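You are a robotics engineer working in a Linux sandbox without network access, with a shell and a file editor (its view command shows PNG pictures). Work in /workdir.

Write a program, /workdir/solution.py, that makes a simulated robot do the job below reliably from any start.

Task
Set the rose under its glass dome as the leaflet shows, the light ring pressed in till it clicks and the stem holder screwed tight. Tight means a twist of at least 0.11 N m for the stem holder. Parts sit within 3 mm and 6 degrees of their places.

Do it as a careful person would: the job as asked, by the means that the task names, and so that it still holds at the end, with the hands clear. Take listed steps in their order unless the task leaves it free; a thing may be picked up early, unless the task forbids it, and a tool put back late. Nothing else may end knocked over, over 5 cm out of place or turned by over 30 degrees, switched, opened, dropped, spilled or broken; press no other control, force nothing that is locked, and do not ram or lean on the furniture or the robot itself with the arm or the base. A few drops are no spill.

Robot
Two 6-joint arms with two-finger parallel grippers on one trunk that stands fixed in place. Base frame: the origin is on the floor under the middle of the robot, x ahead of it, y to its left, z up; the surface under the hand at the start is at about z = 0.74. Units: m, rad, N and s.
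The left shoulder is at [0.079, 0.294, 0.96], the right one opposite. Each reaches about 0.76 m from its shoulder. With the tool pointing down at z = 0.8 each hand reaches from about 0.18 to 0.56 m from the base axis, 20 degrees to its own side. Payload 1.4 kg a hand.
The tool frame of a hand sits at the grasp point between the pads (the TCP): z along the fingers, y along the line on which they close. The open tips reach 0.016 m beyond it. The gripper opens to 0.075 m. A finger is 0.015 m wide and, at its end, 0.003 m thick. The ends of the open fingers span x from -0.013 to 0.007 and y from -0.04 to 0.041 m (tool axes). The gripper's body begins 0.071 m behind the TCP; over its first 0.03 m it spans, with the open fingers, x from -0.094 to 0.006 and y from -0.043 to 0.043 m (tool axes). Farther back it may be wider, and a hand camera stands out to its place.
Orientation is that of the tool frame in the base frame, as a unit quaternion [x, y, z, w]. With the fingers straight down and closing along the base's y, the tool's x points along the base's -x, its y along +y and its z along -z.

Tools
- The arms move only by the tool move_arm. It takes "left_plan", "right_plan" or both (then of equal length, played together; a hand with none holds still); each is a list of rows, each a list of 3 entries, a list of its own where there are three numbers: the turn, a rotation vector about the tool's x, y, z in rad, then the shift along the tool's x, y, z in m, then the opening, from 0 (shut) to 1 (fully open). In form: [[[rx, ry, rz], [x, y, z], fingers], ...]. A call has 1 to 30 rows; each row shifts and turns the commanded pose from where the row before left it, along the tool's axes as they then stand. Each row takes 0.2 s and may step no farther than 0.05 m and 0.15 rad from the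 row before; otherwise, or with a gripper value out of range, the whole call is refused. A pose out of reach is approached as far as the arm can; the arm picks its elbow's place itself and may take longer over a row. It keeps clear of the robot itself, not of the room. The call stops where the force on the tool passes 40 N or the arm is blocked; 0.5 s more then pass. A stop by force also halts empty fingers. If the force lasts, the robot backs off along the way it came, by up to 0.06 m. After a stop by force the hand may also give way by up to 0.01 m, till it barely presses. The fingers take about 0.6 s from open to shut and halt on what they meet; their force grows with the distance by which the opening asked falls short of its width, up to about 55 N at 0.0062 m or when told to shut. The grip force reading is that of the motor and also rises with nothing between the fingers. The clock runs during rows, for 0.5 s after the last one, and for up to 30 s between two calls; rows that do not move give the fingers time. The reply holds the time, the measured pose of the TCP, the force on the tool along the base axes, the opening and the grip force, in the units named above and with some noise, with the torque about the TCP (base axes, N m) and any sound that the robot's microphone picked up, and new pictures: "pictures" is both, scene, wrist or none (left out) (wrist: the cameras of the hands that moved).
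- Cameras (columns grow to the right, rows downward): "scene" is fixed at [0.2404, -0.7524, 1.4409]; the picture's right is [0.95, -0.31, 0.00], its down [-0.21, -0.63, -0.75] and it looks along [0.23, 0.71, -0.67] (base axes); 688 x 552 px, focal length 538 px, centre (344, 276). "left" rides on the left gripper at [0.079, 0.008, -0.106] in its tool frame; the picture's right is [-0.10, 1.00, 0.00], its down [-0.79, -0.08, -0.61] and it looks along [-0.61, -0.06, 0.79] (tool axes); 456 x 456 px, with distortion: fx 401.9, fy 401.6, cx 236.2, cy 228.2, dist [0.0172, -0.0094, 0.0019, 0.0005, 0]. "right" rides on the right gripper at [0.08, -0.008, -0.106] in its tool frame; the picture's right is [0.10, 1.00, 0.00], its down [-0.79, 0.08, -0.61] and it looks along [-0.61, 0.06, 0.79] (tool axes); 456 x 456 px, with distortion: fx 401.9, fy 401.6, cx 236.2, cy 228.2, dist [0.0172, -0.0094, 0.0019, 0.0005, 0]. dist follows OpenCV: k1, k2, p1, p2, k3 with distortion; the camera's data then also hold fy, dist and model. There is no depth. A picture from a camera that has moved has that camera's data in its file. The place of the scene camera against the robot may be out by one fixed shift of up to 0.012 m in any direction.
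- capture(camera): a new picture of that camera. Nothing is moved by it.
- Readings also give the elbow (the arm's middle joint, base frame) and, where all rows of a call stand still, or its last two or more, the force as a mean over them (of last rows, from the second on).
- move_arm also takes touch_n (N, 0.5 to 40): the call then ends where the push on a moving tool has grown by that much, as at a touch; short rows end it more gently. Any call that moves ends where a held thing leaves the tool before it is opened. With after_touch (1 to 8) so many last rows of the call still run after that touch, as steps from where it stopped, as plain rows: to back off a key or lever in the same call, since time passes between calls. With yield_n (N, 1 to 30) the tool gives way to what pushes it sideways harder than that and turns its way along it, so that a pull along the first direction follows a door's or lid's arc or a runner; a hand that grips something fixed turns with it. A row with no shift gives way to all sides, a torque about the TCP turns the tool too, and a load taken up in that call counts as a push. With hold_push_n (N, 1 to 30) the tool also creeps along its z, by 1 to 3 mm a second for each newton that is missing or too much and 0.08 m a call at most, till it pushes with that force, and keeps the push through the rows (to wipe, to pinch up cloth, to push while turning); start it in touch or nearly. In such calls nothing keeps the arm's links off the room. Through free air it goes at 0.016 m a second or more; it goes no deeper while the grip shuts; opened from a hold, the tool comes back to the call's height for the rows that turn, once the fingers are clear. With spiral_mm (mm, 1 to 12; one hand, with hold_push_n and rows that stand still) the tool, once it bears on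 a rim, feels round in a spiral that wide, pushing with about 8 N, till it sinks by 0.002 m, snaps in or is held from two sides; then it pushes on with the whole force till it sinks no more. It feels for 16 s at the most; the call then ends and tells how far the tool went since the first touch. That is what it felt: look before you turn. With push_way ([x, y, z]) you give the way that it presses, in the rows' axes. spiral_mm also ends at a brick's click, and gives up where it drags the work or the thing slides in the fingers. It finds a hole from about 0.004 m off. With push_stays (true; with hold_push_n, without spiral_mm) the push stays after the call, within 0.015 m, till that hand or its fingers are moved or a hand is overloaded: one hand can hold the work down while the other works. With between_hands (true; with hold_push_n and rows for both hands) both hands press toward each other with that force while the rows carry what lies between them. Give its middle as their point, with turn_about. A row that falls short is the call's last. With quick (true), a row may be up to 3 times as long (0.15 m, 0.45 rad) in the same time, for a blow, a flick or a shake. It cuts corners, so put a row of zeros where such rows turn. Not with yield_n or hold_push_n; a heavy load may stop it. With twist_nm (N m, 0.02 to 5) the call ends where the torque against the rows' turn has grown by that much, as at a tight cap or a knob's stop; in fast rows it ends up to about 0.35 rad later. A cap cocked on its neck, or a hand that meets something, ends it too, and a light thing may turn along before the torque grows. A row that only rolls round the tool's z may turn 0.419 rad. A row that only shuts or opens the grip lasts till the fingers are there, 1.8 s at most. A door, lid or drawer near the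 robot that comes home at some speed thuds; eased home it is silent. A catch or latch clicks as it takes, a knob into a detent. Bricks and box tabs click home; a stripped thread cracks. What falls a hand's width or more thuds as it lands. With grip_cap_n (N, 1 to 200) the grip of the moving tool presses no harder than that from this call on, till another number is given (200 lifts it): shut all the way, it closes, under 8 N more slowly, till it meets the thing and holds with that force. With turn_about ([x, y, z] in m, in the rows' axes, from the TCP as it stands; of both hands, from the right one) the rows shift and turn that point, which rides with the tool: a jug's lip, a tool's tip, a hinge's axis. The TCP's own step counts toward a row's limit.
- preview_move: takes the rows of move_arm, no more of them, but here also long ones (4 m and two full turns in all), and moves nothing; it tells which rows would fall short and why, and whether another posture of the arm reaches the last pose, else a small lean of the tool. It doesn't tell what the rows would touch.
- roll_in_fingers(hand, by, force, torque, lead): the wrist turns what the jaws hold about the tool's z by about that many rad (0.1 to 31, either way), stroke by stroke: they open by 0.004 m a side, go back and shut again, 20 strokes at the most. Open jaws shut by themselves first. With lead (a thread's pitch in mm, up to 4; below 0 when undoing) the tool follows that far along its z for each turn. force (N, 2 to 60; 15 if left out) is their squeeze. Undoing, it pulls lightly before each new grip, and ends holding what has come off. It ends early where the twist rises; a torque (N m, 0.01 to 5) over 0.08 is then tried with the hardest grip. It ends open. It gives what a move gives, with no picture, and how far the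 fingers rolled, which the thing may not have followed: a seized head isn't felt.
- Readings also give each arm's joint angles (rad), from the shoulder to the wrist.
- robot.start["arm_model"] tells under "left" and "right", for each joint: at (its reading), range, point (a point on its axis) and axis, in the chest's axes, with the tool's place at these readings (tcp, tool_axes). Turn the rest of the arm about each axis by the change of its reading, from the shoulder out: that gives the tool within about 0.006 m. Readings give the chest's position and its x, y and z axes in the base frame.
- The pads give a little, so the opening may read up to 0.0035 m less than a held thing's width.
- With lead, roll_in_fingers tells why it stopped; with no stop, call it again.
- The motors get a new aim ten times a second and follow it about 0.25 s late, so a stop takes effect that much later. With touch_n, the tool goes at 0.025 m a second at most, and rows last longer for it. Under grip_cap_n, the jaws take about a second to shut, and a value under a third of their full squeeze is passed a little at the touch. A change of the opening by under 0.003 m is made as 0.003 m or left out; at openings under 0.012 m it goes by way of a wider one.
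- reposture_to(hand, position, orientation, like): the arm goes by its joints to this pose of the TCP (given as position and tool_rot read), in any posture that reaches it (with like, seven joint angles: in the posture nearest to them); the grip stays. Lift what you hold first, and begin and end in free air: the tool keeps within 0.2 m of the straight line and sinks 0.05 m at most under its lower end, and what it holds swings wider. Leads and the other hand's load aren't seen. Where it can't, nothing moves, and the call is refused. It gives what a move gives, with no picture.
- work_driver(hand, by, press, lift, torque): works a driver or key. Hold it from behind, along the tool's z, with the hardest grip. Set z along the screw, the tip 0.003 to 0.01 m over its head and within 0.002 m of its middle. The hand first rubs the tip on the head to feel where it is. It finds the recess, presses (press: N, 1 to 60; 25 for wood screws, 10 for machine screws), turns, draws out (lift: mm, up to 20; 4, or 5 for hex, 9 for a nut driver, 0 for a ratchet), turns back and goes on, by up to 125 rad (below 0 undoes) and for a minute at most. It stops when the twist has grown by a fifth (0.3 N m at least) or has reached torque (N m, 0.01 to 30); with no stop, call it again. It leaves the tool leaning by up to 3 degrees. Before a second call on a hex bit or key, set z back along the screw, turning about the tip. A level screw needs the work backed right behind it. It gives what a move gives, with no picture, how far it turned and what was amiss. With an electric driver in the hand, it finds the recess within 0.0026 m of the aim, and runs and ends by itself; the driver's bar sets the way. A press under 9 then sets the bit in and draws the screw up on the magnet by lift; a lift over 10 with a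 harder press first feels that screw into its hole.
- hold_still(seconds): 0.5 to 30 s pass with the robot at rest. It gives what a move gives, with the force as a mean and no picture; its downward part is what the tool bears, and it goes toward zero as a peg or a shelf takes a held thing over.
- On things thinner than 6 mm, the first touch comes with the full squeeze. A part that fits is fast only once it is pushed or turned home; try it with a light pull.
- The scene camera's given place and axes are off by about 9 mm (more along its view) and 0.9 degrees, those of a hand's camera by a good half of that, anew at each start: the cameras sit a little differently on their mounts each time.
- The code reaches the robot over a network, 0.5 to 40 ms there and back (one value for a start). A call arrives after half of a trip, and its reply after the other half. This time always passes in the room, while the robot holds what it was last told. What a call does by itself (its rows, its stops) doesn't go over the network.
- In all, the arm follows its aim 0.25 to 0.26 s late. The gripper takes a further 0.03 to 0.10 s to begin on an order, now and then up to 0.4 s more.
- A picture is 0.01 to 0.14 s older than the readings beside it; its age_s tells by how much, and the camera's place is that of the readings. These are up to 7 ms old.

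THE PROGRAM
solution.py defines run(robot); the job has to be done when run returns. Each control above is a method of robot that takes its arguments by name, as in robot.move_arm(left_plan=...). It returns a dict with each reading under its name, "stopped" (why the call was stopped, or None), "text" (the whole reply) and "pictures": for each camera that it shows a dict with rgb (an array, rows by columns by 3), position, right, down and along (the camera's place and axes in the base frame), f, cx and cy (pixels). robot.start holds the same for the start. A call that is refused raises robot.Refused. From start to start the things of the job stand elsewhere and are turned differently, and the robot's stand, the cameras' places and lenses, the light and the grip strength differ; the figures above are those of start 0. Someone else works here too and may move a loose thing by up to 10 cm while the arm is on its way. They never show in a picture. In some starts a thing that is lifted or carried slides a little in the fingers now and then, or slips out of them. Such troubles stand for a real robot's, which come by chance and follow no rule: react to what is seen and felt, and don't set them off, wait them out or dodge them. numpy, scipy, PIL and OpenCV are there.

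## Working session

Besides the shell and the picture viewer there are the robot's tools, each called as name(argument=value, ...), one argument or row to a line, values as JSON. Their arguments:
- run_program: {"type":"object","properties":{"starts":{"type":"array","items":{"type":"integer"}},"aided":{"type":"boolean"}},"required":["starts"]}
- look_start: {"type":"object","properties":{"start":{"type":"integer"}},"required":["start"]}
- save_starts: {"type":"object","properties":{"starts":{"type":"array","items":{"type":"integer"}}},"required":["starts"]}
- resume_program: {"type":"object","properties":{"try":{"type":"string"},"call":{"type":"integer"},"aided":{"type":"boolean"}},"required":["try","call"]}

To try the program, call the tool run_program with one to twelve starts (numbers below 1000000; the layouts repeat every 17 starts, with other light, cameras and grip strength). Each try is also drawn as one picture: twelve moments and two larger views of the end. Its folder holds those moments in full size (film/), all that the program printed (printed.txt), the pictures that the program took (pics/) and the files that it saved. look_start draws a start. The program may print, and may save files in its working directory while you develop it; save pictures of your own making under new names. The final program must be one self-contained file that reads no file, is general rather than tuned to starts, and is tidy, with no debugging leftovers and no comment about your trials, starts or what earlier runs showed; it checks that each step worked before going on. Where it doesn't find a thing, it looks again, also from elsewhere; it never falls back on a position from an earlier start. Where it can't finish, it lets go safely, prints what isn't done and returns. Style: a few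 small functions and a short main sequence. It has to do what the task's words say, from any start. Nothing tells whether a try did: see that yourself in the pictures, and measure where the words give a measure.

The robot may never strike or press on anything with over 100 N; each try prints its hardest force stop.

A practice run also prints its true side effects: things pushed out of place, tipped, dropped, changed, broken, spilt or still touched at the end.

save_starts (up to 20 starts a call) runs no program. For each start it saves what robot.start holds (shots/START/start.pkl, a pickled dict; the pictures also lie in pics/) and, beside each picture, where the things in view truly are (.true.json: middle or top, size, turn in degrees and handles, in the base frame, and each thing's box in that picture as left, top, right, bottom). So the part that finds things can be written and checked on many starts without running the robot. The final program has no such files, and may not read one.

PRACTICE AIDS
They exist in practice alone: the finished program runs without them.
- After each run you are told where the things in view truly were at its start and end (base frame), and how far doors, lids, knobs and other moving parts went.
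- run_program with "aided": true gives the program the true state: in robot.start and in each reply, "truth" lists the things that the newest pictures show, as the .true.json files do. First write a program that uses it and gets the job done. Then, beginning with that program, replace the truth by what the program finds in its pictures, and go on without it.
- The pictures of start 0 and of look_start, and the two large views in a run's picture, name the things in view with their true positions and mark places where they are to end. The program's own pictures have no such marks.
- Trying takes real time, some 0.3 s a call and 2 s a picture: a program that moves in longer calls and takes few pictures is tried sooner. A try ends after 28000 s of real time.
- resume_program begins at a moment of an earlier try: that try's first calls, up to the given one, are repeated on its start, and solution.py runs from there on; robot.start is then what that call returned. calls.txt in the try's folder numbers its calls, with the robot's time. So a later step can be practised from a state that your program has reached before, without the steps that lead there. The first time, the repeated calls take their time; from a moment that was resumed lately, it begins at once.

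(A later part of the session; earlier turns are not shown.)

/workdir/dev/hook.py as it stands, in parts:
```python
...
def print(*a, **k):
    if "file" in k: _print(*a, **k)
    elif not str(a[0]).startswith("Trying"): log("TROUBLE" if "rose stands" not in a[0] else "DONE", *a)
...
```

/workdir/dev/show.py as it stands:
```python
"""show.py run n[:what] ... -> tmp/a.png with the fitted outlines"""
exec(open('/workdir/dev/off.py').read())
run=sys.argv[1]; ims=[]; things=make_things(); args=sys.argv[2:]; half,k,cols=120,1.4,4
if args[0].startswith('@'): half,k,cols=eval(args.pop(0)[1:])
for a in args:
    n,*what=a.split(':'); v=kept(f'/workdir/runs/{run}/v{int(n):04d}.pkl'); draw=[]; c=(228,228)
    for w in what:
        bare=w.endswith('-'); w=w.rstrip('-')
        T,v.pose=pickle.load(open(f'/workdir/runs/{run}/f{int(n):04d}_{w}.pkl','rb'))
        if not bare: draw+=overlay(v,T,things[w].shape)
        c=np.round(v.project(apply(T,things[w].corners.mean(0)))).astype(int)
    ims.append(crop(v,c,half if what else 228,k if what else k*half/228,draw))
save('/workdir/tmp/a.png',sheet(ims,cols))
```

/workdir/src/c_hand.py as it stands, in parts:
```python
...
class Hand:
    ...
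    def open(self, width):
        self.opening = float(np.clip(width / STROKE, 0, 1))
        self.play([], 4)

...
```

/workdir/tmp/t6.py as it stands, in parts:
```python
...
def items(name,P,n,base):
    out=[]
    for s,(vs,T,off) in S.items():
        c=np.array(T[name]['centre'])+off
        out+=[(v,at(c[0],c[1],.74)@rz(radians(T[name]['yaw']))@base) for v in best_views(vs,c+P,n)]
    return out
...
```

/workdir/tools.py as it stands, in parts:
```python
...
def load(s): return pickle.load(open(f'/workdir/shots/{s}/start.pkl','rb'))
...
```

```bash
cd /workdir && ./r 048_start4 1060 1110 150 | head -30; echo; ./r 048_start5 1075 1200 150 | head -50
```

```text
1061  down -0.2 -0.8 0.2 0 0.7 0.1 -0.4 0.9 1.1 T:1-1 y124 t1 z62-147
1064  v1064 l plinth: 0 0 0 0 -0 0 n=0 s=0.00 w=0.00
1065  v1065 r plinth: 3 -3.6 -3 0.1 -0 0.3 n=232 s=0.60 w=0.80
1069  v1069 r plinth: 3.1 -1.8 -2.5 0.2 -0 0.6 n=158 s=0.53 w=0.80
1069  v1065 r rose part: -0.3 -0.9 -0.2 0.7 1.4 4 n=124 s=0.69 w=0.96
1069  v1069 r rose part: -0.3 -0.9 -0.2 0.7 1.4 4 n=124 s=0.69 w=0.96
1069  v1065 r sprig part: 0.6 -0 0.2 -0 0 -1.5 n=91 s=0.55 w=0.99
1069  v1069 r sprig part: 0.6 -0 0.2 -0 0 -1.5 n=91 s=0.55 w=0.99
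1069  sprig again -0.4 0.5 58.4 -0 0 -0.1 True T:00 y1 t0 z59-74
1069  SAT rose 0.6 -0.7 -0.2 -0.7 1.4 19 True T:10 y123 t2 z61-148
1069  frozen rose
1069  plan dome right 3 50.0 0.45 -0.01 True
1077  v1077 r dome: 3.7 2.7 3.2 0 -0 0.3 n=9 s=0.05 w=0.51
1077  AGAIN the dome is not where it was seen
1079  plan dome right 3 50.0 0.45 -0.01 True
1085  v1085 r dome: 3.7 2 2.7 -0 -0 0.1 n=10 s=0.06 w=0.51
1085  AGAIN the dome is not where it was seen
1087  plan dome right 3 50.0 0.45 -0.01 True
1094  v1094 r dome: 3.9 2.5 2.5 0 -0 0.6 n=10 s=0.06 w=0.51
1094  AGAIN the dome is not where it was seen
1096  plan dome right 3 50.0 0.45 -0.01 True
1103  v1103 r dome: 4.7 1.9 2.6 0 -0 -0.3 n=10 s=0.06 w=0.51
1103  AGAIN the dome is not where it was seen
1105  plan dome right 3 50.0 0.45 -0.01 True

1076  down 1.8 -0.1 5.1 -0.7 -2.2 0 -13.1 -6.2 11.1 T:1-56 y10 t2 z37-64
1088  v1088 r plinth: 1.6 -0.4 -0.5 -0.1 -0.1 -0.4 n=185 s=0.37 w=0.75
1088  line 0.22 -0.89 0.22
1090  v1090 r plinth: 1.7 -0.1 -0.7 -0.1 0 -0.3 n=187 s=0.37 w=0.75
1090  line -0.03 -0.79 0.31
1092  v1092 r plinth: 1.6 0 -0.6 -0.2 -0 -0.3 n=188 s=0.38 w=0.75
1092  line -0.07 -0.89 0.41
1094  v1094 r plinth: 1.4 0.7 -0.3 -0.1 -0.1 -0.2 n=187 s=0.37 w=0.75
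1094  line -0.37 -0.04 0.56
1105  down -0.1 1.1 4.4 0.5 0.3 -0.7 -7.9 -2.4 9.6 T:2-55 y9 t1 z37-64
1114  v1114 r plinth: 0.6 1.9 -0.4 -0.1 -0 -0 n=196 s=0.41 w=0.72
1114  line 0.6 3.25 -2.19
1116  v1116 r plinth: 0.7 0.3 -0.2 -0 -0.1 0.2 n=192 s=0.39 w=0.74
1116  line 1.45 2.76 0.07
1118  v1118 r plinth: 1.1 -0.3 -0.3 -0.1 -0.1 -0.1 n=199 s=0.41 w=0.73
1118  line 1.22 2.07 1.36
1120  v1120 r plinth: 1.1 0.2 -0.1 -0.1 -0.1 -0.1 n=193 s=0.40 w=0.72
1120  line 1.29 1.79 1.71
1122  v1122 r plinth: 0.8 0.6 -0.1 -0 -0.1 0.1 n=194 s=0.40 w=0.72
1122  line 1.26 1.97 1.69
1124  v1124 r plinth: 1.3 -0.3 0.1 -0 -0.1 0 n=197 s=0.41 w=0.72
1124  line 0.88 1.77 1.63
1126  v1126 r plinth: 1.1 0.6 0.1 0 -0.1 -0 n=192 s=0.40 w=0.71
1126  line 0.99 1.64 1.37
1128  v1128 r plinth: 0.9 0.9 0 0 -0.1 0 n=190 s=0.40 w=0.71
1128  line 1.11 1.64 1.45
1135  down 3.9 -1.6 7.3 -2.2 -5 -0.9 -8.3 -7.3 4.5 T:1-56 y9 t7 z37-67
1148  v1148 r plinth: 0.9 -0.7 -0.9 -0.1 -0 -0 n=185 s=0.37 w=0.75
1148  line 0.33 -0.21 -0.27
1161  down 0.6 1.5 3.4 0.7 -0.6 -0.7 -14.9 -4.7 15.4 T:-2-56 y9 t1 z37-64
1164  v1164 r plinth: 1.3 -1.5 0.3 -0.2 -0.1 0.1 n=199 s=0.53 w=0.55
1165  v1165 l plinth: -1.9 -2.1 0 -0.3 0.1 0.3 n=165 s=0.52 w=0.76
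1165  v1164 r plate part: -0.1 -3.2 -10.9 -0 -0 -0.6 n=76 s=0.45 w=0.99
1165  v1165 l plate part: -0.1 -3.2 -10.9 -0 -0 -0.6 n=76 s=0.45 w=0.99
1165  SAT plate 3.3 -0.1 -10.8 0 0 -0.6 False T:17-100 y20 t90 z0-3
1165  AGAIN the plate does not sit right
1168  plan plate right 1 54.0 0.39 0.01 True
1176  v1176 r plate: -22.7 2.3 8.8 0 0 1.3 n=79 s=0.50 w=0.99
1176  AGAIN the plate is not where it was seen
1179  plan plate right 1 54.0 0.39 0.01 True
1185  v1185 r plate: 1.5 -1.1 0.7 0 -0 -0.6 n=55 s=0.42 w=0.99
1185  AGAIN the plate is not where it was seen
1188  plan plate left 1 54.0 0.39 0.01 True
1197  v1197 l plate: 3 -1.8 1.6 -0 0 0.6 n=56 s=0.44 w=0.99
1197  AGAIN the plate is not where it was seen
1200  plan plate left 1 54.0 0.39 0.01 True
```

```bash
cd /workdir && ./r 048_start6 70 330 150 | head -70
```

```text
93  plinth:-1-1300/0 dome:-1-4300/0 ring:-1-2300/12 moss:00300/0 sprig:-2-1300/0 rose:-2-3300/11 holder:-20213/0 plate:-1-4274/0 rose b:-1-3300/4
93  frozen survey
93  plan plinth left 0 0.0 0.38 0.14 True
101  v101 l plinth: 0.6 -0.6 1.5 0.4 -0.1 0.1 n=386 s=0.89 w=0.81
117  grip plinth w 5.4 F 49.9 off -0 0 -0.3 -0.2 0 -0.1
119  plan plinth left 0 0.0 0.38 0.14 True
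121  v121 l plinth in hand: -0.2 0 -3.8 0.4 -0.1 0.2 n=339 s=0.82 w=0.74
139  frozen plinth
139  plan ring left 3 25.0 0.38 0.13 True
144  v144 l ring: -0.7 -1.2 0.5 -0.1 -0.3 -1.3 n=159 s=0.87 w=0.99
167  grip ring w 57.2 F 12.5 off -0.3 -0 -1.6 0 0.1 -0.1
169  plan ring left 3 25.0 0.38 0.13 True
173  v173 l ring in hand: 0.8 -0.4 0.2 0 -0.3 0.7 n=127 s=0.84 w=0.80
177  v177 l plinth: -0.4 0.7 0.2 -0.2 0.4 -0.1 n=240 s=0.78 w=0.55
181  v181 r plinth: 1.8 0.4 2.9 0.6 0.1 -0.1 n=191 s=0.56 w=0.93
181  v177 l ring part: 0 -0.1 0.2 -0.2 0.1 0.3 n=170 s=0.85 w=0.74
181  v181 r ring part: 0 -0.1 0.2 -0.2 0.1 0.3 n=170 s=0.85 w=0.74
181  miss -1.2 -0.7 40.9 0.4 0.1 0.5 T:-2-0 y65 t1 z64-78
197  v197 l plinth: 0.8 -0.3 -0.2 0.1 -0.1 -0 n=249 s=0.74 w=0.60
197  line 0.29 -0.06 -0.14
204  down -0.4 0.1 2.7 0.3 0.1 0.4 -1.7 1.9 9.9 T:-31 y65 t1 z27-41
230  press -13.1 3.1 34.6 -2.07 2.16 -4.24
231  AGAIN the ring did not click
262  press -11.5 2.1 35.2 1.57 0.44 -4.32
264  AGAIN the ring did not click
292  AGAIN stopped in row 1 left hand: the force on the tool passed its limit at 40 N the readings are from after the stop
322  press -12.6 2.8 34.7 -2.35 1.96 -4.07
324  AGAIN the ring did not click
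```

```bash
cd /workdir && python dev/show.py 048_start1 @70,2.6,4 1198:plate 1225:plate 1236:plate 1240:plate 1267:plate 1268:plate 1304:plate 1319:plate && echo ok
```

```text
ok
```

View /workdir/tmp/a.png

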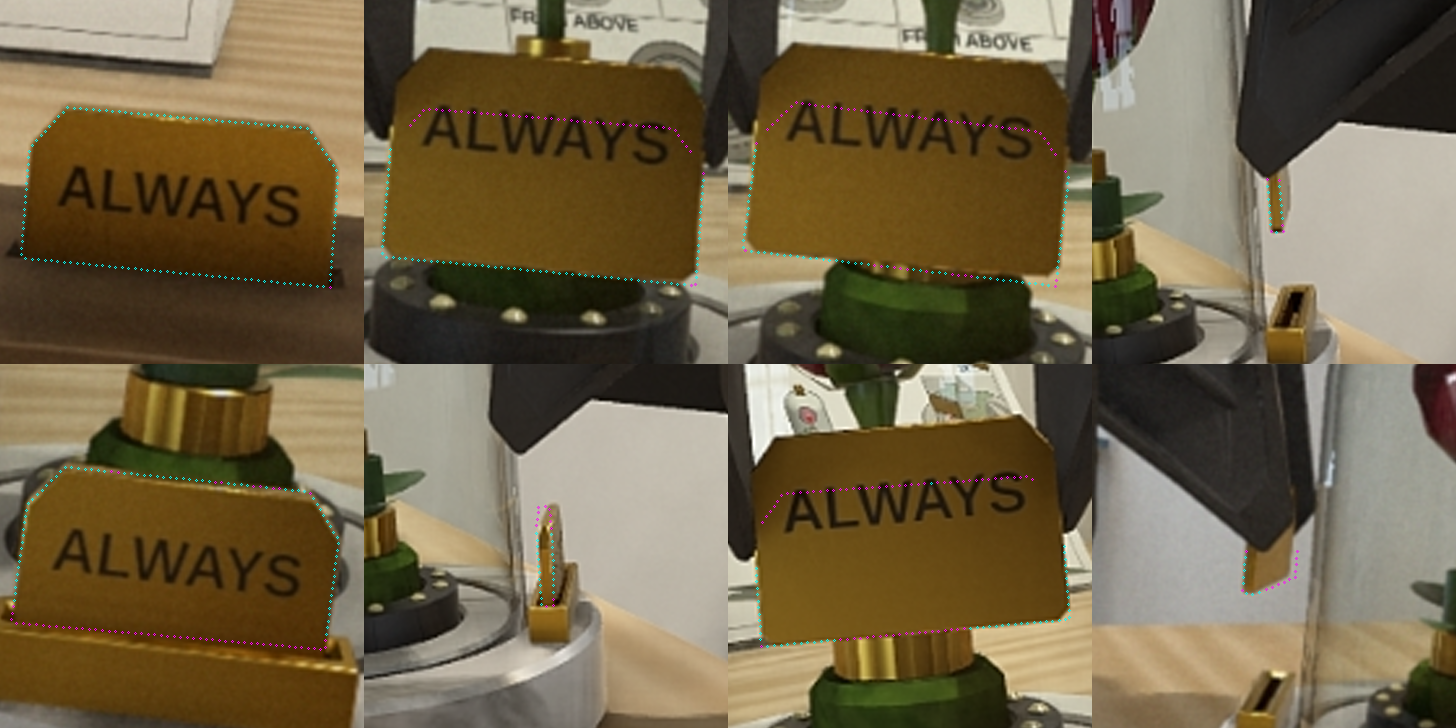

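```bash
cd /workdir && python dev/show.py 048_start6 @130,1.85,3 177:ring:plinth 181:ring:plinth 197:plinth && echo ok; ./t 048_start6 182 230 | cut -c1-70 | head -48
```

```text
ok
182 3.0 -0.5 -0.7 31.4 0.3 -0.2 0.5 -0.9 -1. 1.2
183 3.0 0.3 -0.4 28.7 0.3 -0.2 0.5 1. -0.4 0.9
184 3.0 -0.5 -0.7 25.7 0.4 -0.4 0.6 0.2 0.1 0.2
185 3.0 -0.4 -0. 22.7 0.4 -0.4 0.6 -0.6 0.1 1.5
186 3.0 -0.7 0.3 19.9 0.4 -0.2 0.6 0. 0.6 0.5
187 3.0 -0.3 0.2 16.4 0.4 -0.2 0.6 0.8 0.1 1.3
188 3.0 -0.3 0.7 12.8 0.3 -0.1 0.5 0. -0.3 -0.4
189 3.0 0.5 0. 10.1 0.4 -0.4 0.6 0. 0.1 0.4
190 2.5 0.3 -0.2 8.2 0.4 -0.3 0.4 0.4 0. 1.5
191 2.0 0.3 0.2 5.6 0.4 -0.3 0.4 -1. 0. 1.1
192 1.4 0.3 0.3 4.3 0.4 -0.3 0.6 0.3 0.3 0.7
193 1.1 0.2 0.2 3.7 0.4 -0.4 0.4 0. 0. 0.5
194 1.0 -0.5 -0. 2.1 0.4 -0.4 0.4 0.2 0.3 0.2
195 1.0 -0.5 -0. 1. 0.4 -0.3 0.3 -1.5 0.2 0.4
196 1.0 -0.2 0.1 0.1 0.4 -0.4 0.4 -0.4 0.6 0.4
198 1.0 -0.1 -0.2 7.1 0.4 -0.3 0.4 -0.7 -0.1 0.4
199 1.0 0. -0.2 6. 0.4 -0.4 0.4 -0.7 0.1 0.5
200 1.0 -0. 0. 5.4 0.4 -0.4 0.4 -1. 0. 0.
201 1.0 -0.3 -0.2 3.3 0.3 -0.2 0.4 -1.3 1.7 1.9
202 1.0 -0.1 0.4 3.2 0.4 -0.2 0.5 -1.2 0.6 4.4
203 1.0 -0.3 -0. 2.9 0.3 -0.1 0.5 -1.7 1.8 8.2
204 1.0 -0.2 0.2 2.7 0.3 -0. 0.4 -1.7 1.9 9.9
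209 3.0 -0.6 0.2 16.3 -0.1 -0.1 -0.6 0.2 0.5 0.4
210 3.0 -1.5 0.7 13.2 0.2 0.4 -0.6 0.2 -0.3 0.9
211 3.0 -1.9 1. 8.9 0.3 0.5 -0.6 0.1 -0.1 0.7
212 2.2 -1.1 1.1 6.2 0.3 0.5 -0.4 -1. 1. 0.6
213 1.5 -0.9 0.8 4.9 0.3 0.4 -0.6 -1.1 -0.7 0.3
214 1.2 -0.7 0.4 3.4 0.3 0.5 -0.5 -0.5 0.3 0.7
215 1.0 -0.3 0.3 1.9 0.3 0.5 -0.5 -1.1 0.9 1.2
216 1.0 -0.2 0.2 1.9 0.3 0.4 -0.6 -1.1 0.4 -1. 
217 1.0 -0.2 -0.1 0.5 0.3 0.5 -0.5 -0.8 0.7 2.1
218 1.0 -0.3 0.1 2.7 0.3 0.6 -0.5 -2.4 -0.1 4.3
219 1.0 -0.5 0.2 2.5 0.5 0.7 -0.4 -3. 0.6 5.4
220 1.0 -0.8 0.3 2.2 0.5 0.8 -0.3 -3.4 0.7 9. 
221 1.0 -1.2 0.8 1.2 0.6 0.9 -0.1 -4.3 1.8 11.2
222 1.0 -1. 1.2 0.8 0.8 0.9 0. -6.1 2.3 16.5
223 1.0 -1. 1.3 0.6 0.9 0.8 0. -6.5 2.2 18.8
224 1.0 -0.8 1.3 0.1 0.9 0.8 0. -9.2 1.4 22.5
225 1.0 -0.6 1.3 -0.1 1.2 0.9 0.1 -9.5 1.8 24.8
226 1.0 -0.8 1.6 -0.8 1.2 1. 0.1 -11.1 2.3 28.3
227 1.0 -1. 1.7 -1.2 1.2 1.1 0.2 -9.1 2.6 29.6
228 1.0 -1.6 1.9 -3.1 1.5 1.2 0.1 -11.1 2.9 29.4
229 1.0 -2.2 2.2 -3.9 1.6 1.3 0.3 -11.7 2.6 30.5
230 1.0 -2.1 2.2 -4.2 1.7 1.4 0.3 -13.1 3.1 34.6
```

View /workdir/tmp/a.png

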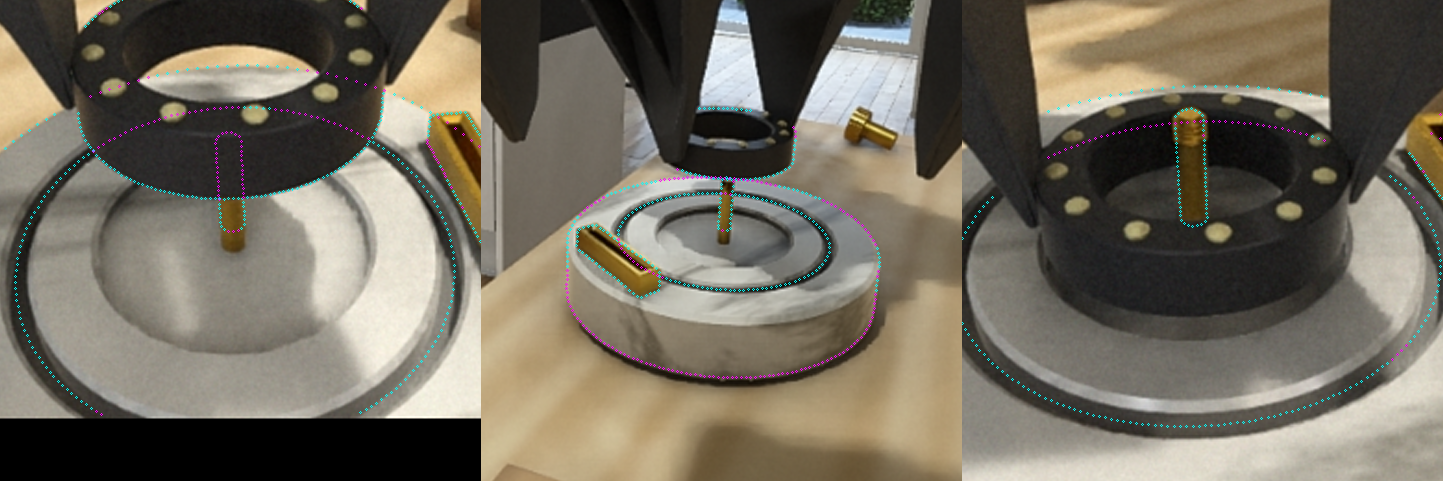

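```bash
cd /workdir && for d in runs/029_* runs/048_* runs/02[5-8]_*; do n=$(basename $d); ./r $n 0 9999 120 | awk -v n=$n '/ plan /{p=$3} / down /{print n, p, $0}' ; done | grep -v sprig | sort -k2,2 -s | awk '{$4=""; $8="";$9="";$10=""; print}' | head -70
```

```text
029_start0 dome 1622  0.0 0.0 1.1    -0.6 -0 0.8 -0.3 -1.2
029_start2 dome 1052  0.0 0.0 1.7    0.2 0.2 -1.9 -0.6 1.6
029_start3 dome 1333  0.0 0.0 -1.6    0.6 0.3 0.5 -0.4 -2
048_start1 dome 1180  0.7 1.3 -0.2    -1.6 -1.5 0 T:-1-0 y66 t0 z21-187
048_start5 dome 1000  2.9 0.2 0.5    0.1 -0.3 -0.4 T:-0-1 y342 t1 z21-187
025_start2 dome 1020  12 1.5 -0.1    -1.4 -0.7 3.7
025_start4 dome 986  54.1 1.6 10.5    -4.3 -1.3 12.9
025_start4 dome 1096  7.6 -1.3 0.7    -1.1 0.4 1.1
029_start0 holder 427  0.0 0.0 0.6    -0.3 -0.3 -0.8 0.1 8.6
029_start1 holder 465  0.0 0.0 0.4    -0.3 -0 -1.8 0 6.3
029_start2 holder 459  0.0 0.0 -0    -0.3 -0.1 -1.1 0.7 5.4
029_start3 holder 449  0.0 0.0 1    -0.5 -0.1 0.5 -0.4 6.5
048_start1 holder 516  0.5 -0.5 3.8    -2.8 -1 5 T:00 y72 t0 z52-86
048_start4 holder 531  0.3 -0.4 3.3    0.2 0.4 7.4 T:-00 y35 t0 z52-86
048_start5 holder 442  -0.7 0.6 3.6    -0.4 0.9 6 T:00 y309 t0 z52-86
025_start1 holder 488  -0.3 0.2 2.9    -2.6 1.7 13
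025_start2 holder 479  -1.4 0.7 2.4    -0.9 1.2 10.1
025_start4 holder 434  -1.4 0.6 2.7    -1.3 0.9 12.5
026_start0 holder 565  1.3 0 2.2    1.4 0 9.2
026_start1 holder 477  0.1 0.4 3.6    -1.8 -0.1 9.1
026_start2 holder 438  -0.5 0.4 3.3    -0.9 0 8.2
026_start3 holder 460  0.3 -0.7 3.1    -1.5 1.8 6
029_start0 moss 302  0.0 0.0 0.6    0.1 0.1 -0.1 0.5 3.5
029_start1 moss 310  0.0 0.0 0.5    -0.3 0.6 0.5 -0.1 8.3
029_start2 moss 297  0.0 0.0 -0.1    0 -0.2 -0.9 1 6.1
029_start3 moss 292  0.0 0.0 0.9    -0.5 0 -2.3 2.2 8.7
048_start1 moss 351  0.5 -0.9 1    -2.5 -1.2 6.4 T:00 y329 t3 z25-52
048_start4 moss 327  0.7 0 1.9    -2.7 -1.2 7 T:10 y281 t2 z26-52
048_start5 moss 291  0.4 -0.3 1.5    -1.4 1.4 5.7 T:00 y52 t3 z25-51
025_start1 moss 292  -0.1 0.9 0.2    0.5 -0.4 1
025_start2 moss 296  0.1 -0.4 1.5    -2.6 3.4 6.4
025_start3 moss 283  0.3 0.6 0.3    -5.4 2.6 9.4
025_start4 moss 267  -0.8 -0.5 0.9    1.1 0.3 6.6
026_start0 moss 359  -0.1 -0.5 -0    -0.5 -0.2 3.1
026_start1 moss 316  0.2 2.4 0.1    -2.9 -1.9 8.7
026_start2 moss 285  0.3 -0.4 1.5    -0.6 1.5 8.9
026_start3 moss 295  0.7 0.4 0.2    -6.5 3.7 13.7
029_start0 plate 1695  0.0 0.0 0.2    0.4 -0.5 -3.5 -4.1 6.2
029_start0 plate 1708  0.0015 0.0 0.9    -0.1 0.1 -5 -3.7 4.9
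029_start0 plate 1723  -0.0008 0.0013 0.1    -0.2 -0.1 -4.1 -4 4.8
029_start0 plate 1741  -0.0008 -0.0013 -0.4    -0.1 -0.3 -3.9 -4.2 6.5
029_start0 plate 1755  0.0009 0.0016 0.8    -0.2 -0.3 -4.5 -4 6
029_start0 plate 1774  -0.0018 0.0 -1.2    -0.1 -0.1 -2.7 -2.4 5.4
029_start0 plate 1791  0.0009 -0.0016 1.6    0 -0.4 -0.9 -1.8 2.1
029_start2 plate 1128  0.0 0.0 1.7    -1.4 0.9 -2.2 2.1 4.5
029_start3 plate 1411  0.0 0.0 -0.9    -0.1 0.3 0 -0.7 1
048_start1 plate 1264  0.7 -0.1 -0.7    -0.7 0.2 0.9 T:-1-56 y355 t3 z37-66
048_start1 plate 1357  -1.4 -0 -0.3    -1 1.1 0.4 T:-2-57 y2 t2 z37-64
048_start5 plate 1076  1.8 -0.1 5.1    -13.1 -6.2 11.1 T:1-56 y10 t2 z37-64
048_start5 plate 1105  -0.1 1.1 4.4    -7.9 -2.4 9.6 T:2-55 y9 t1 z37-64
048_start5 plate 1135  3.9 -1.6 7.3    -8.3 -7.3 4.5 T:1-56 y9 t7 z37-67
048_start5 plate 1161  0.6 1.5 3.4    -14.9 -4.7 15.4 T:-2-56 y9 t1 z37-64
025_start4 plate 1181  -0.2 4.8 2.9    -6.7 -9.4 8.9
029_start0 ring 204  0.0 0.0 0.4    -0.4 0.3 -2.8 2.3 8.2
029_start1 ring 212  0.0 0.0 0.8    0.7 -0.2 0.7 -0.7 8.7
029_start2 ring 179  0.0 0.0 1    -0.9 0.2 0.2 -2.3 5.5
029_start3 ring 195  0.0 0.0 -0.3    0.5 -0.5 -0.3 -0.1 5.6
048_start1 ring 224  0.9 -1.5 1.2    -1.5 0.9 6.9 T:00 y238 t0 z25-38
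048_start4 ring 201  0.4 -0.7 2.5    -2.5 2.5 10.8 T:11 y347 t1 z26-41
048_start5 ring 190  -0.1 0.3 1.4    -3.5 1.6 8.3 T:00 y307 t2 z25-40
048_start6 ring 204  -0.4 0.1 2.7    -1.7 1.9 9.9 T:-31 y65 t1 z27-41
025_start1 ring 208  1.6 0.1 0.3    0.9 1 12.7
025_start2 ring 200  0.8 0 0.1    -0.6 -1.5 9.3
025_start3 ring 190  0.2 -0 0.4    3.9 -1.3 10
025_start4 ring 184  0.3 0.1 2.3    -4.8 -0.9 10
026_start0 ring 262  1.2 0.3 0.9    0.1 0 7.2
026_start1 ring 209  0.1 -0.9 3.1    2 -0.8 8.3
026_start2 ring 183  1.3 0.2 1.9    -2.2 -1.4 6.1
026_start3 ring 189  0.4 0 1.1    2.9 -1.4 9
029_start0 rose 1459  0.0 0.0 -0.1    -0.1 0.3 -0.8 -0.8 0.4
```

```bash
cd /workdir && ./r 048_start5 600 660 140 | head -24; echo; ./r 048_start5 780 815 140 | head; echo; ./r 048_start1 880 960 140 | head -24; echo; ./r 048_start4 380 430 140 | head -20
```

```text
608  stroke 5 3 5 1 3 4 4 0 2 4 4 3 4 4 3 -0.3 -0 50 T:00 y53 t0 z48-82
612  v612 l plinth: 4.5 -1.6 0.5 -0.3 0 -5.7 n=415 s=0.74 w=0.77
612  v612 l holder part: 0.1 0.2 -1.3 -0 -0 -0.2 n=97 s=0.92 w=0.99
633  rise 0.22 0.28 0.27 0.35 0.03
633  stroke 4 0 2 4 4 3 4 4 3 3 1 -1 0 3 22 -0.4 0.2 48.7 T:00 y318 t0 z48-82
634  AGAIN out of the left arms reach
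640  v640 l plinth: 1.3 -0.6 -0.1 0.1 -0 -2 n=540 s=0.76 w=0.88
640  v640 l holder part: -0 -0.2 0.1 -0 -0 -2 n=101 s=0.94 w=0.99
655  rise 0.37 0.36 0.33 0.36 0.03
655  stroke 3 3 3 3 37 -0.3 0.1 48.8 T:00 y317 t0 z48-82
659  v659 l plinth: 0 -0.1 4.2 0.2 0.5 0.1 n=540 s=0.79 w=0.89
659  v659 l holder part: 0.1 0 -0.1 -0 -0 -0.6 n=87 s=0.93 w=0.99
659  SAT holder -0.3 0.2 0.7 0.1 -0 -1.9 True T:00 y317 t0 z48-82
659  frozen holder
659  plan sprig right 66 15.0 0.44 0.01 True

784  down -0.3 0.8 0.5 0.3 0.1 -0.2 -2 0.6 1.6 T:-0-1 y359 t2 z59-77
787  v787 r plinth: 0.1 -0.1 1.2 -0.1 -0.1 -0.4 n=192 s=0.71 w=0.36
788  v788 l plinth: -0.9 2.5 -3.2 -0.4 0.4 1 n=204 s=0.62 w=0.79
788  v787 r sprig part: 0.1 1.9 -0.4 -0 -0 -0.5 n=153 s=0.58 w=0.97
788  v788 l sprig part: 0.1 1.9 -0.4 -0 -0 -0.5 n=153 s=0.58 w=0.97
788  SAT sprig -1.9 0.1 -0.4 0 -0 -0.5 True T:-0-1 y359 t0 z59-74
788  frozen sprig
788  plan rose right 7 62.0 0.44 0.01 True
794  v794 r rose: 9.8 6.8 -0.7 0 0 -2.2 n=55 s=0.29 w=0.99
794  AGAIN the rose is not where it was seen

886  plan rose right 12 130.0 0.35 0.08 False
892  v892 r rose: 3.8 -4 1 0 0 3.3 n=111 s=0.64 w=0.80
909  grip rose w 35.5 F 4.8 off 0.6 -0 -0.3 0.1 -0 0
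910  AGAIN stopped in row 5 right hand: the held thing left the tool
915  plan rose right 12 130.0 0.35 0.08 False
920  v920 r rose: -3.5 -0.2 -0.3 0 0 1.1 n=109 s=0.65 w=0.68
935  grip rose w 34.3 F 4.6 off 2.9 0 -1.5 -0.2 0.4 -0.3
937  plan rose right 12 130.0 0.35 0.08 False
940  v940 r rose in hand: 0.6 0.7 0.6 1 -0.3 -0.5 n=80 s=0.58 w=0.77
957  plan rose left 8 68.0 0.39 -0.07 True

383  v383 r holder: 4.7 0.1 0.3 -0.1 0 -0.3 n=95 s=0.83 w=0.99
400  grip holder w 13.0 F 31.2 off -4 -0 -0.1 0.1 -1.9 0.7
401  AGAIN stopped in row 5 right hand: the held thing left the tool
407  plan holder right 7 70.0 0.3 0.03 False
412  v412 r holder: -1.4 -1.1 -1.1 0.1 -0 0.9 n=90 s=0.79 w=0.99
428  grip holder w 13.0 F 30.9 off -3.5 -0 2.3 0.4 -1.4 0.5
430  plan holder right 7 70.0 0.3 0.03 False
```

```bash
cd /workdir && for d in runs/048*; do echo $d $(stat -c %y $d/v0002.pkl $d/v0003.pkl $d/v0004.pkl 2>/dev/null | head -1 | cut -c12-19) $(stat -c %y $d/log.txt | cut -c12-19) $(stat -c %y $d/film.png | cut -c12-19) $(ls $d/v*.pkl | wc -l); done; nproc; df -h /workdir | tail -1; python dev/show.py 048_start5 @120,2,3 794:rose 788:sprig 787:sprig; ./r 048_start5 794 880 140 | head -12
```

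```text
runs/048_start1 04:07:57 04:41:36 00:00:00 164
runs/048_start4 04:07:55 04:35:46 00:00:00 130
runs/048_start5 04:07:55 04:41:42 00:00:00 147
runs/048_start6 04:07:54 04:16:25 00:00:00 50
2
/dev/vda        252G  5.0G   77G   7% /
794  v794 r rose: 9.8 6.8 -0.7 0 0 -2.2 n=55 s=0.29 w=0.99
794  AGAIN the rose is not where it was seen
797  plan rose right 7 62.0 0.44 0.01 True
801  v801 r rose: 0 0.9 -3.3 -0.1 -0 0.4 n=147 s=0.77 w=0.99
818  grip rose w 35.0 F 4.6 off -1.3 0 -1.4 0.2 -0.2 -0.3
819  plan rose right 7 62.0 0.44 0.01 True
823  v823 r rose in hand: -1.1 -0.1 -1.5 1 -0.5 7.7 n=163 s=0.86 w=0.78
827  v827 r plinth: 0 0 0 -0 -0 0 n=0 s=0.00 w=0.00
830  v830 l plinth: -0 2.4 -0.1 -0.6 0.4 1 n=221 s=0.60 w=0.82
834  v834 l plinth: -0.3 0.1 -2.1 -0.7 0.6 1 n=189 s=0.57 w=0.81
834  v830 l rose part: -2.2 -3.7 4.9 -0.6 0.7 -0.5 n=100 s=0.88 w=0.58
834  v834 l rose part: -2.2 -3.7 4.9 -0.6 0.7 -0.5 n=100 s=0.88 w=0.58
```

View /workdir/tmp/a.png

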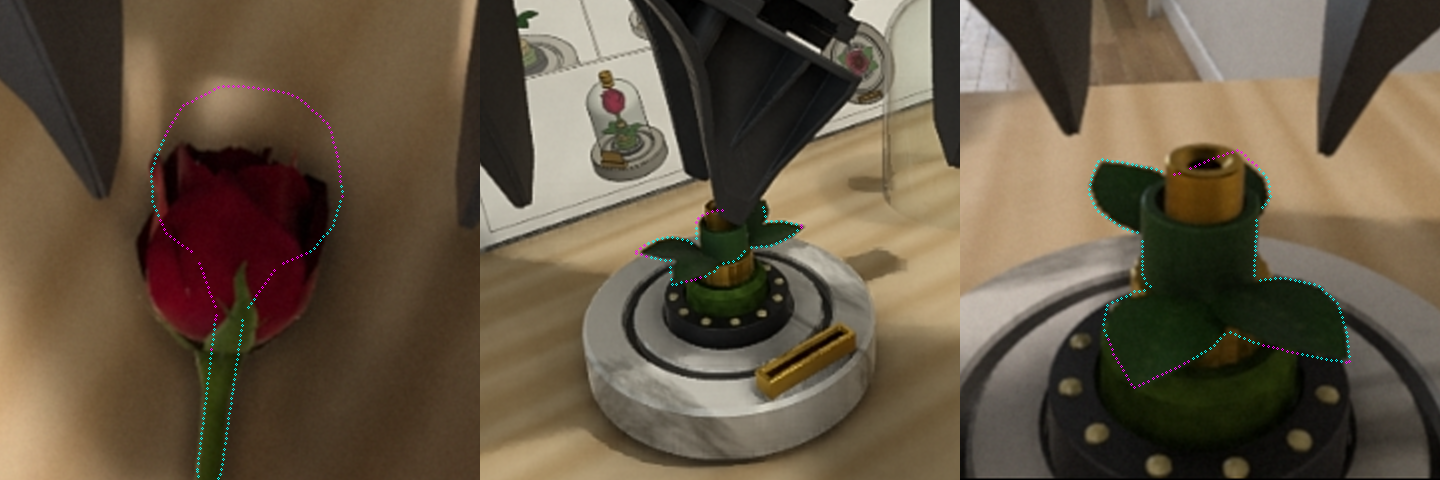

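```bash
cd /workdir && for d in runs/02[5-9]_* runs/048_*; do n=$(basename $d); ./r $n 0 9999 200 | awk -v n=$n '/ grip /{g=$1; p=$3} /AGAIN/ && /(held thing|not in the fingers)/{print n, p, "calls after grip:", $1-g, $3,$4,$5,$6,$7,$8}' ; done
```

```text
025_start1 holder calls after grip: 0 the holder is not in the
025_start1 sprig calls after grip: 65 stopped in row 4 left hand:
026_start0 ring calls after grip: 3 stopped in row 4 left hand:
026_start0 ring calls after grip: 1 stopped in row 5 left hand:
026_start0 holder calls after grip: 5 stopped in row 14 right hand:
026_start0 sprig calls after grip: 94 stopped in row 5 left hand:
026_start0 sprig calls after grip: 117 stopped in row 3 left hand:
026_start0 sprig calls after grip: 139 stopped in row 6 left hand:
026_start0 sprig calls after grip: 162 stopped in row 5 left hand:
026_start0 sprig calls after grip: 189 stopped in row 4 left hand:
026_start0 sprig calls after grip: 212 stopped in row 3 left hand:
026_start1 holder calls after grip: 250 stopped in row 4 right hand:
026_start1 holder calls after grip: 285 stopped in row 3 right hand:
026_start1 holder calls after grip: 320 stopped in row 4 right hand:
026_start1 holder calls after grip: 365 stopped in row 4 left hand:
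026_start1 holder calls after grip: 395 stopped in row 5 left hand:
026_start1 holder calls after grip: 426 stopped in row 4 left hand:
026_start1 holder calls after grip: 454 stopped in row 4 left hand:
026_start2 holder calls after grip: 260 stopped in row 5 right hand:
026_start2 holder calls after grip: 282 stopped in row 5 right hand:
026_start2 holder calls after grip: 304 stopped in row 3 right hand:
026_start2 holder calls after grip: 325 stopped in row 3 right hand:
026_start2 holder calls after grip: 349 stopped in row 6 right hand:
026_start2 holder calls after grip: 370 stopped in row 5 right hand:
026_start2 holder calls after grip: 392 stopped in row 3 right hand:
026_start3 holder calls after grip: 258 stopped in row 5 left hand:
026_start3 holder calls after grip: 280 stopped in row 3 left hand:
026_start3 holder calls after grip: 302 stopped in row 4 left hand:
026_start3 holder calls after grip: 327 stopped in row 3 left hand:
026_start3 holder calls after grip: 351 stopped in row 4 left hand:
026_start3 holder calls after grip: 377 stopped in row 4 left hand:
026_start3 holder calls after grip: 402 stopped in row 6 left hand:
029_start0 dome calls after grip: 5 stopped in row 6 right hand:
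048_start1 rose calls after grip: 1 stopped in row 5 right hand:
048_start4 holder calls after grip: 1 stopped in row 5 right hand:
```

```bash
cd /workdir && cat > tmp/m1.py <<'E'
import sys,glob,pickle,numpy as np
for run in sys.argv[1:]:
    last={}
    for f in sorted(glob.glob(f'/workdir/runs/{run}/v*.pkl')):
        o=pickle.load(open(f,'rb'))
        for n,t in o['truth'].items():
            c=np.array(t['centre'])
            if n in last and np.linalg.norm(c-last[n])>.02 and abs(c[2]-last[n][2])<.002 and n in ('glass dome',): print(run,f[-8:-4],n,last[n],c,o['name'],o['pose'][:3,3].round(2))
            last[n]=c
E
python tmp/m1.py 048_start4 048_start5 048_start1 048_start6 029_start0 029_start2 029_start3 010_start{0,1,2,3,4,5,6,7,8,9,10,11}; ./r 048_start4 0 140 170 | head -12; sed -n 1,12p runs/048_start4/calls.txt | cut -c1-150
```

```text
048_start4 0077 glass dome [ 0.53  -0.14   0.822] [ 0.568 -0.22   0.822] right [ 0.44 -0.17  1.03]
029_start0 1508 glass dome [ 0.55  -0.227  0.822] [ 0.54  -0.2    0.822] right [ 0.39 -0.23  0.96]
029_start0 1514 glass dome [ 0.54  -0.2    0.822] [ 0.612 -0.234  0.822] right [ 0.56 -0.34  0.96]
79  plinth:-12300/0 dome:-4281300/0 ring:11300/22 moss:-24300/0 sprig:-14300/0 rose:-15300/11 holder:04300/0 plate:-42300/0 rose b:-23300/25
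79  frozen survey
79  plan plinth left 16 15.0 0.45 -0.02 True
89  v89 l plinth: -1.1 2 1.3 -0.1 0.6 0 n=347 s=0.83 w=0.72
107  grip plinth w 5.4 F 53.5 off 0.7 0 -0.2 -0.1 -0.5 0.1
109  plan plinth left 16 15.0 0.45 -0.02 True
111  v111 l plinth in hand: -0.7 -0.4 0.1 -0.4 -0 0.1 n=329 s=0.71 w=0.76
134  frozen plinth
134  plan ring left 4 35.0 0.45 -0.02 True
140  v140 l ring: -2.8 1.2 -1.4 -0.3 -0.3 -3.3 n=160 s=0.90 w=0.99
1 5.5 s move_arm
2 9.1 s move_arm
3 9.1 s capture
4 12.2 s move_arm
5 12.2 s capture
6 15.0 s move_arm
7 15.0 s capture
8 16.8 s move_arm
9 16.8 s capture
10 20.3 s move_arm
11 20.3 s capture
12 22.3 s move_arm
```

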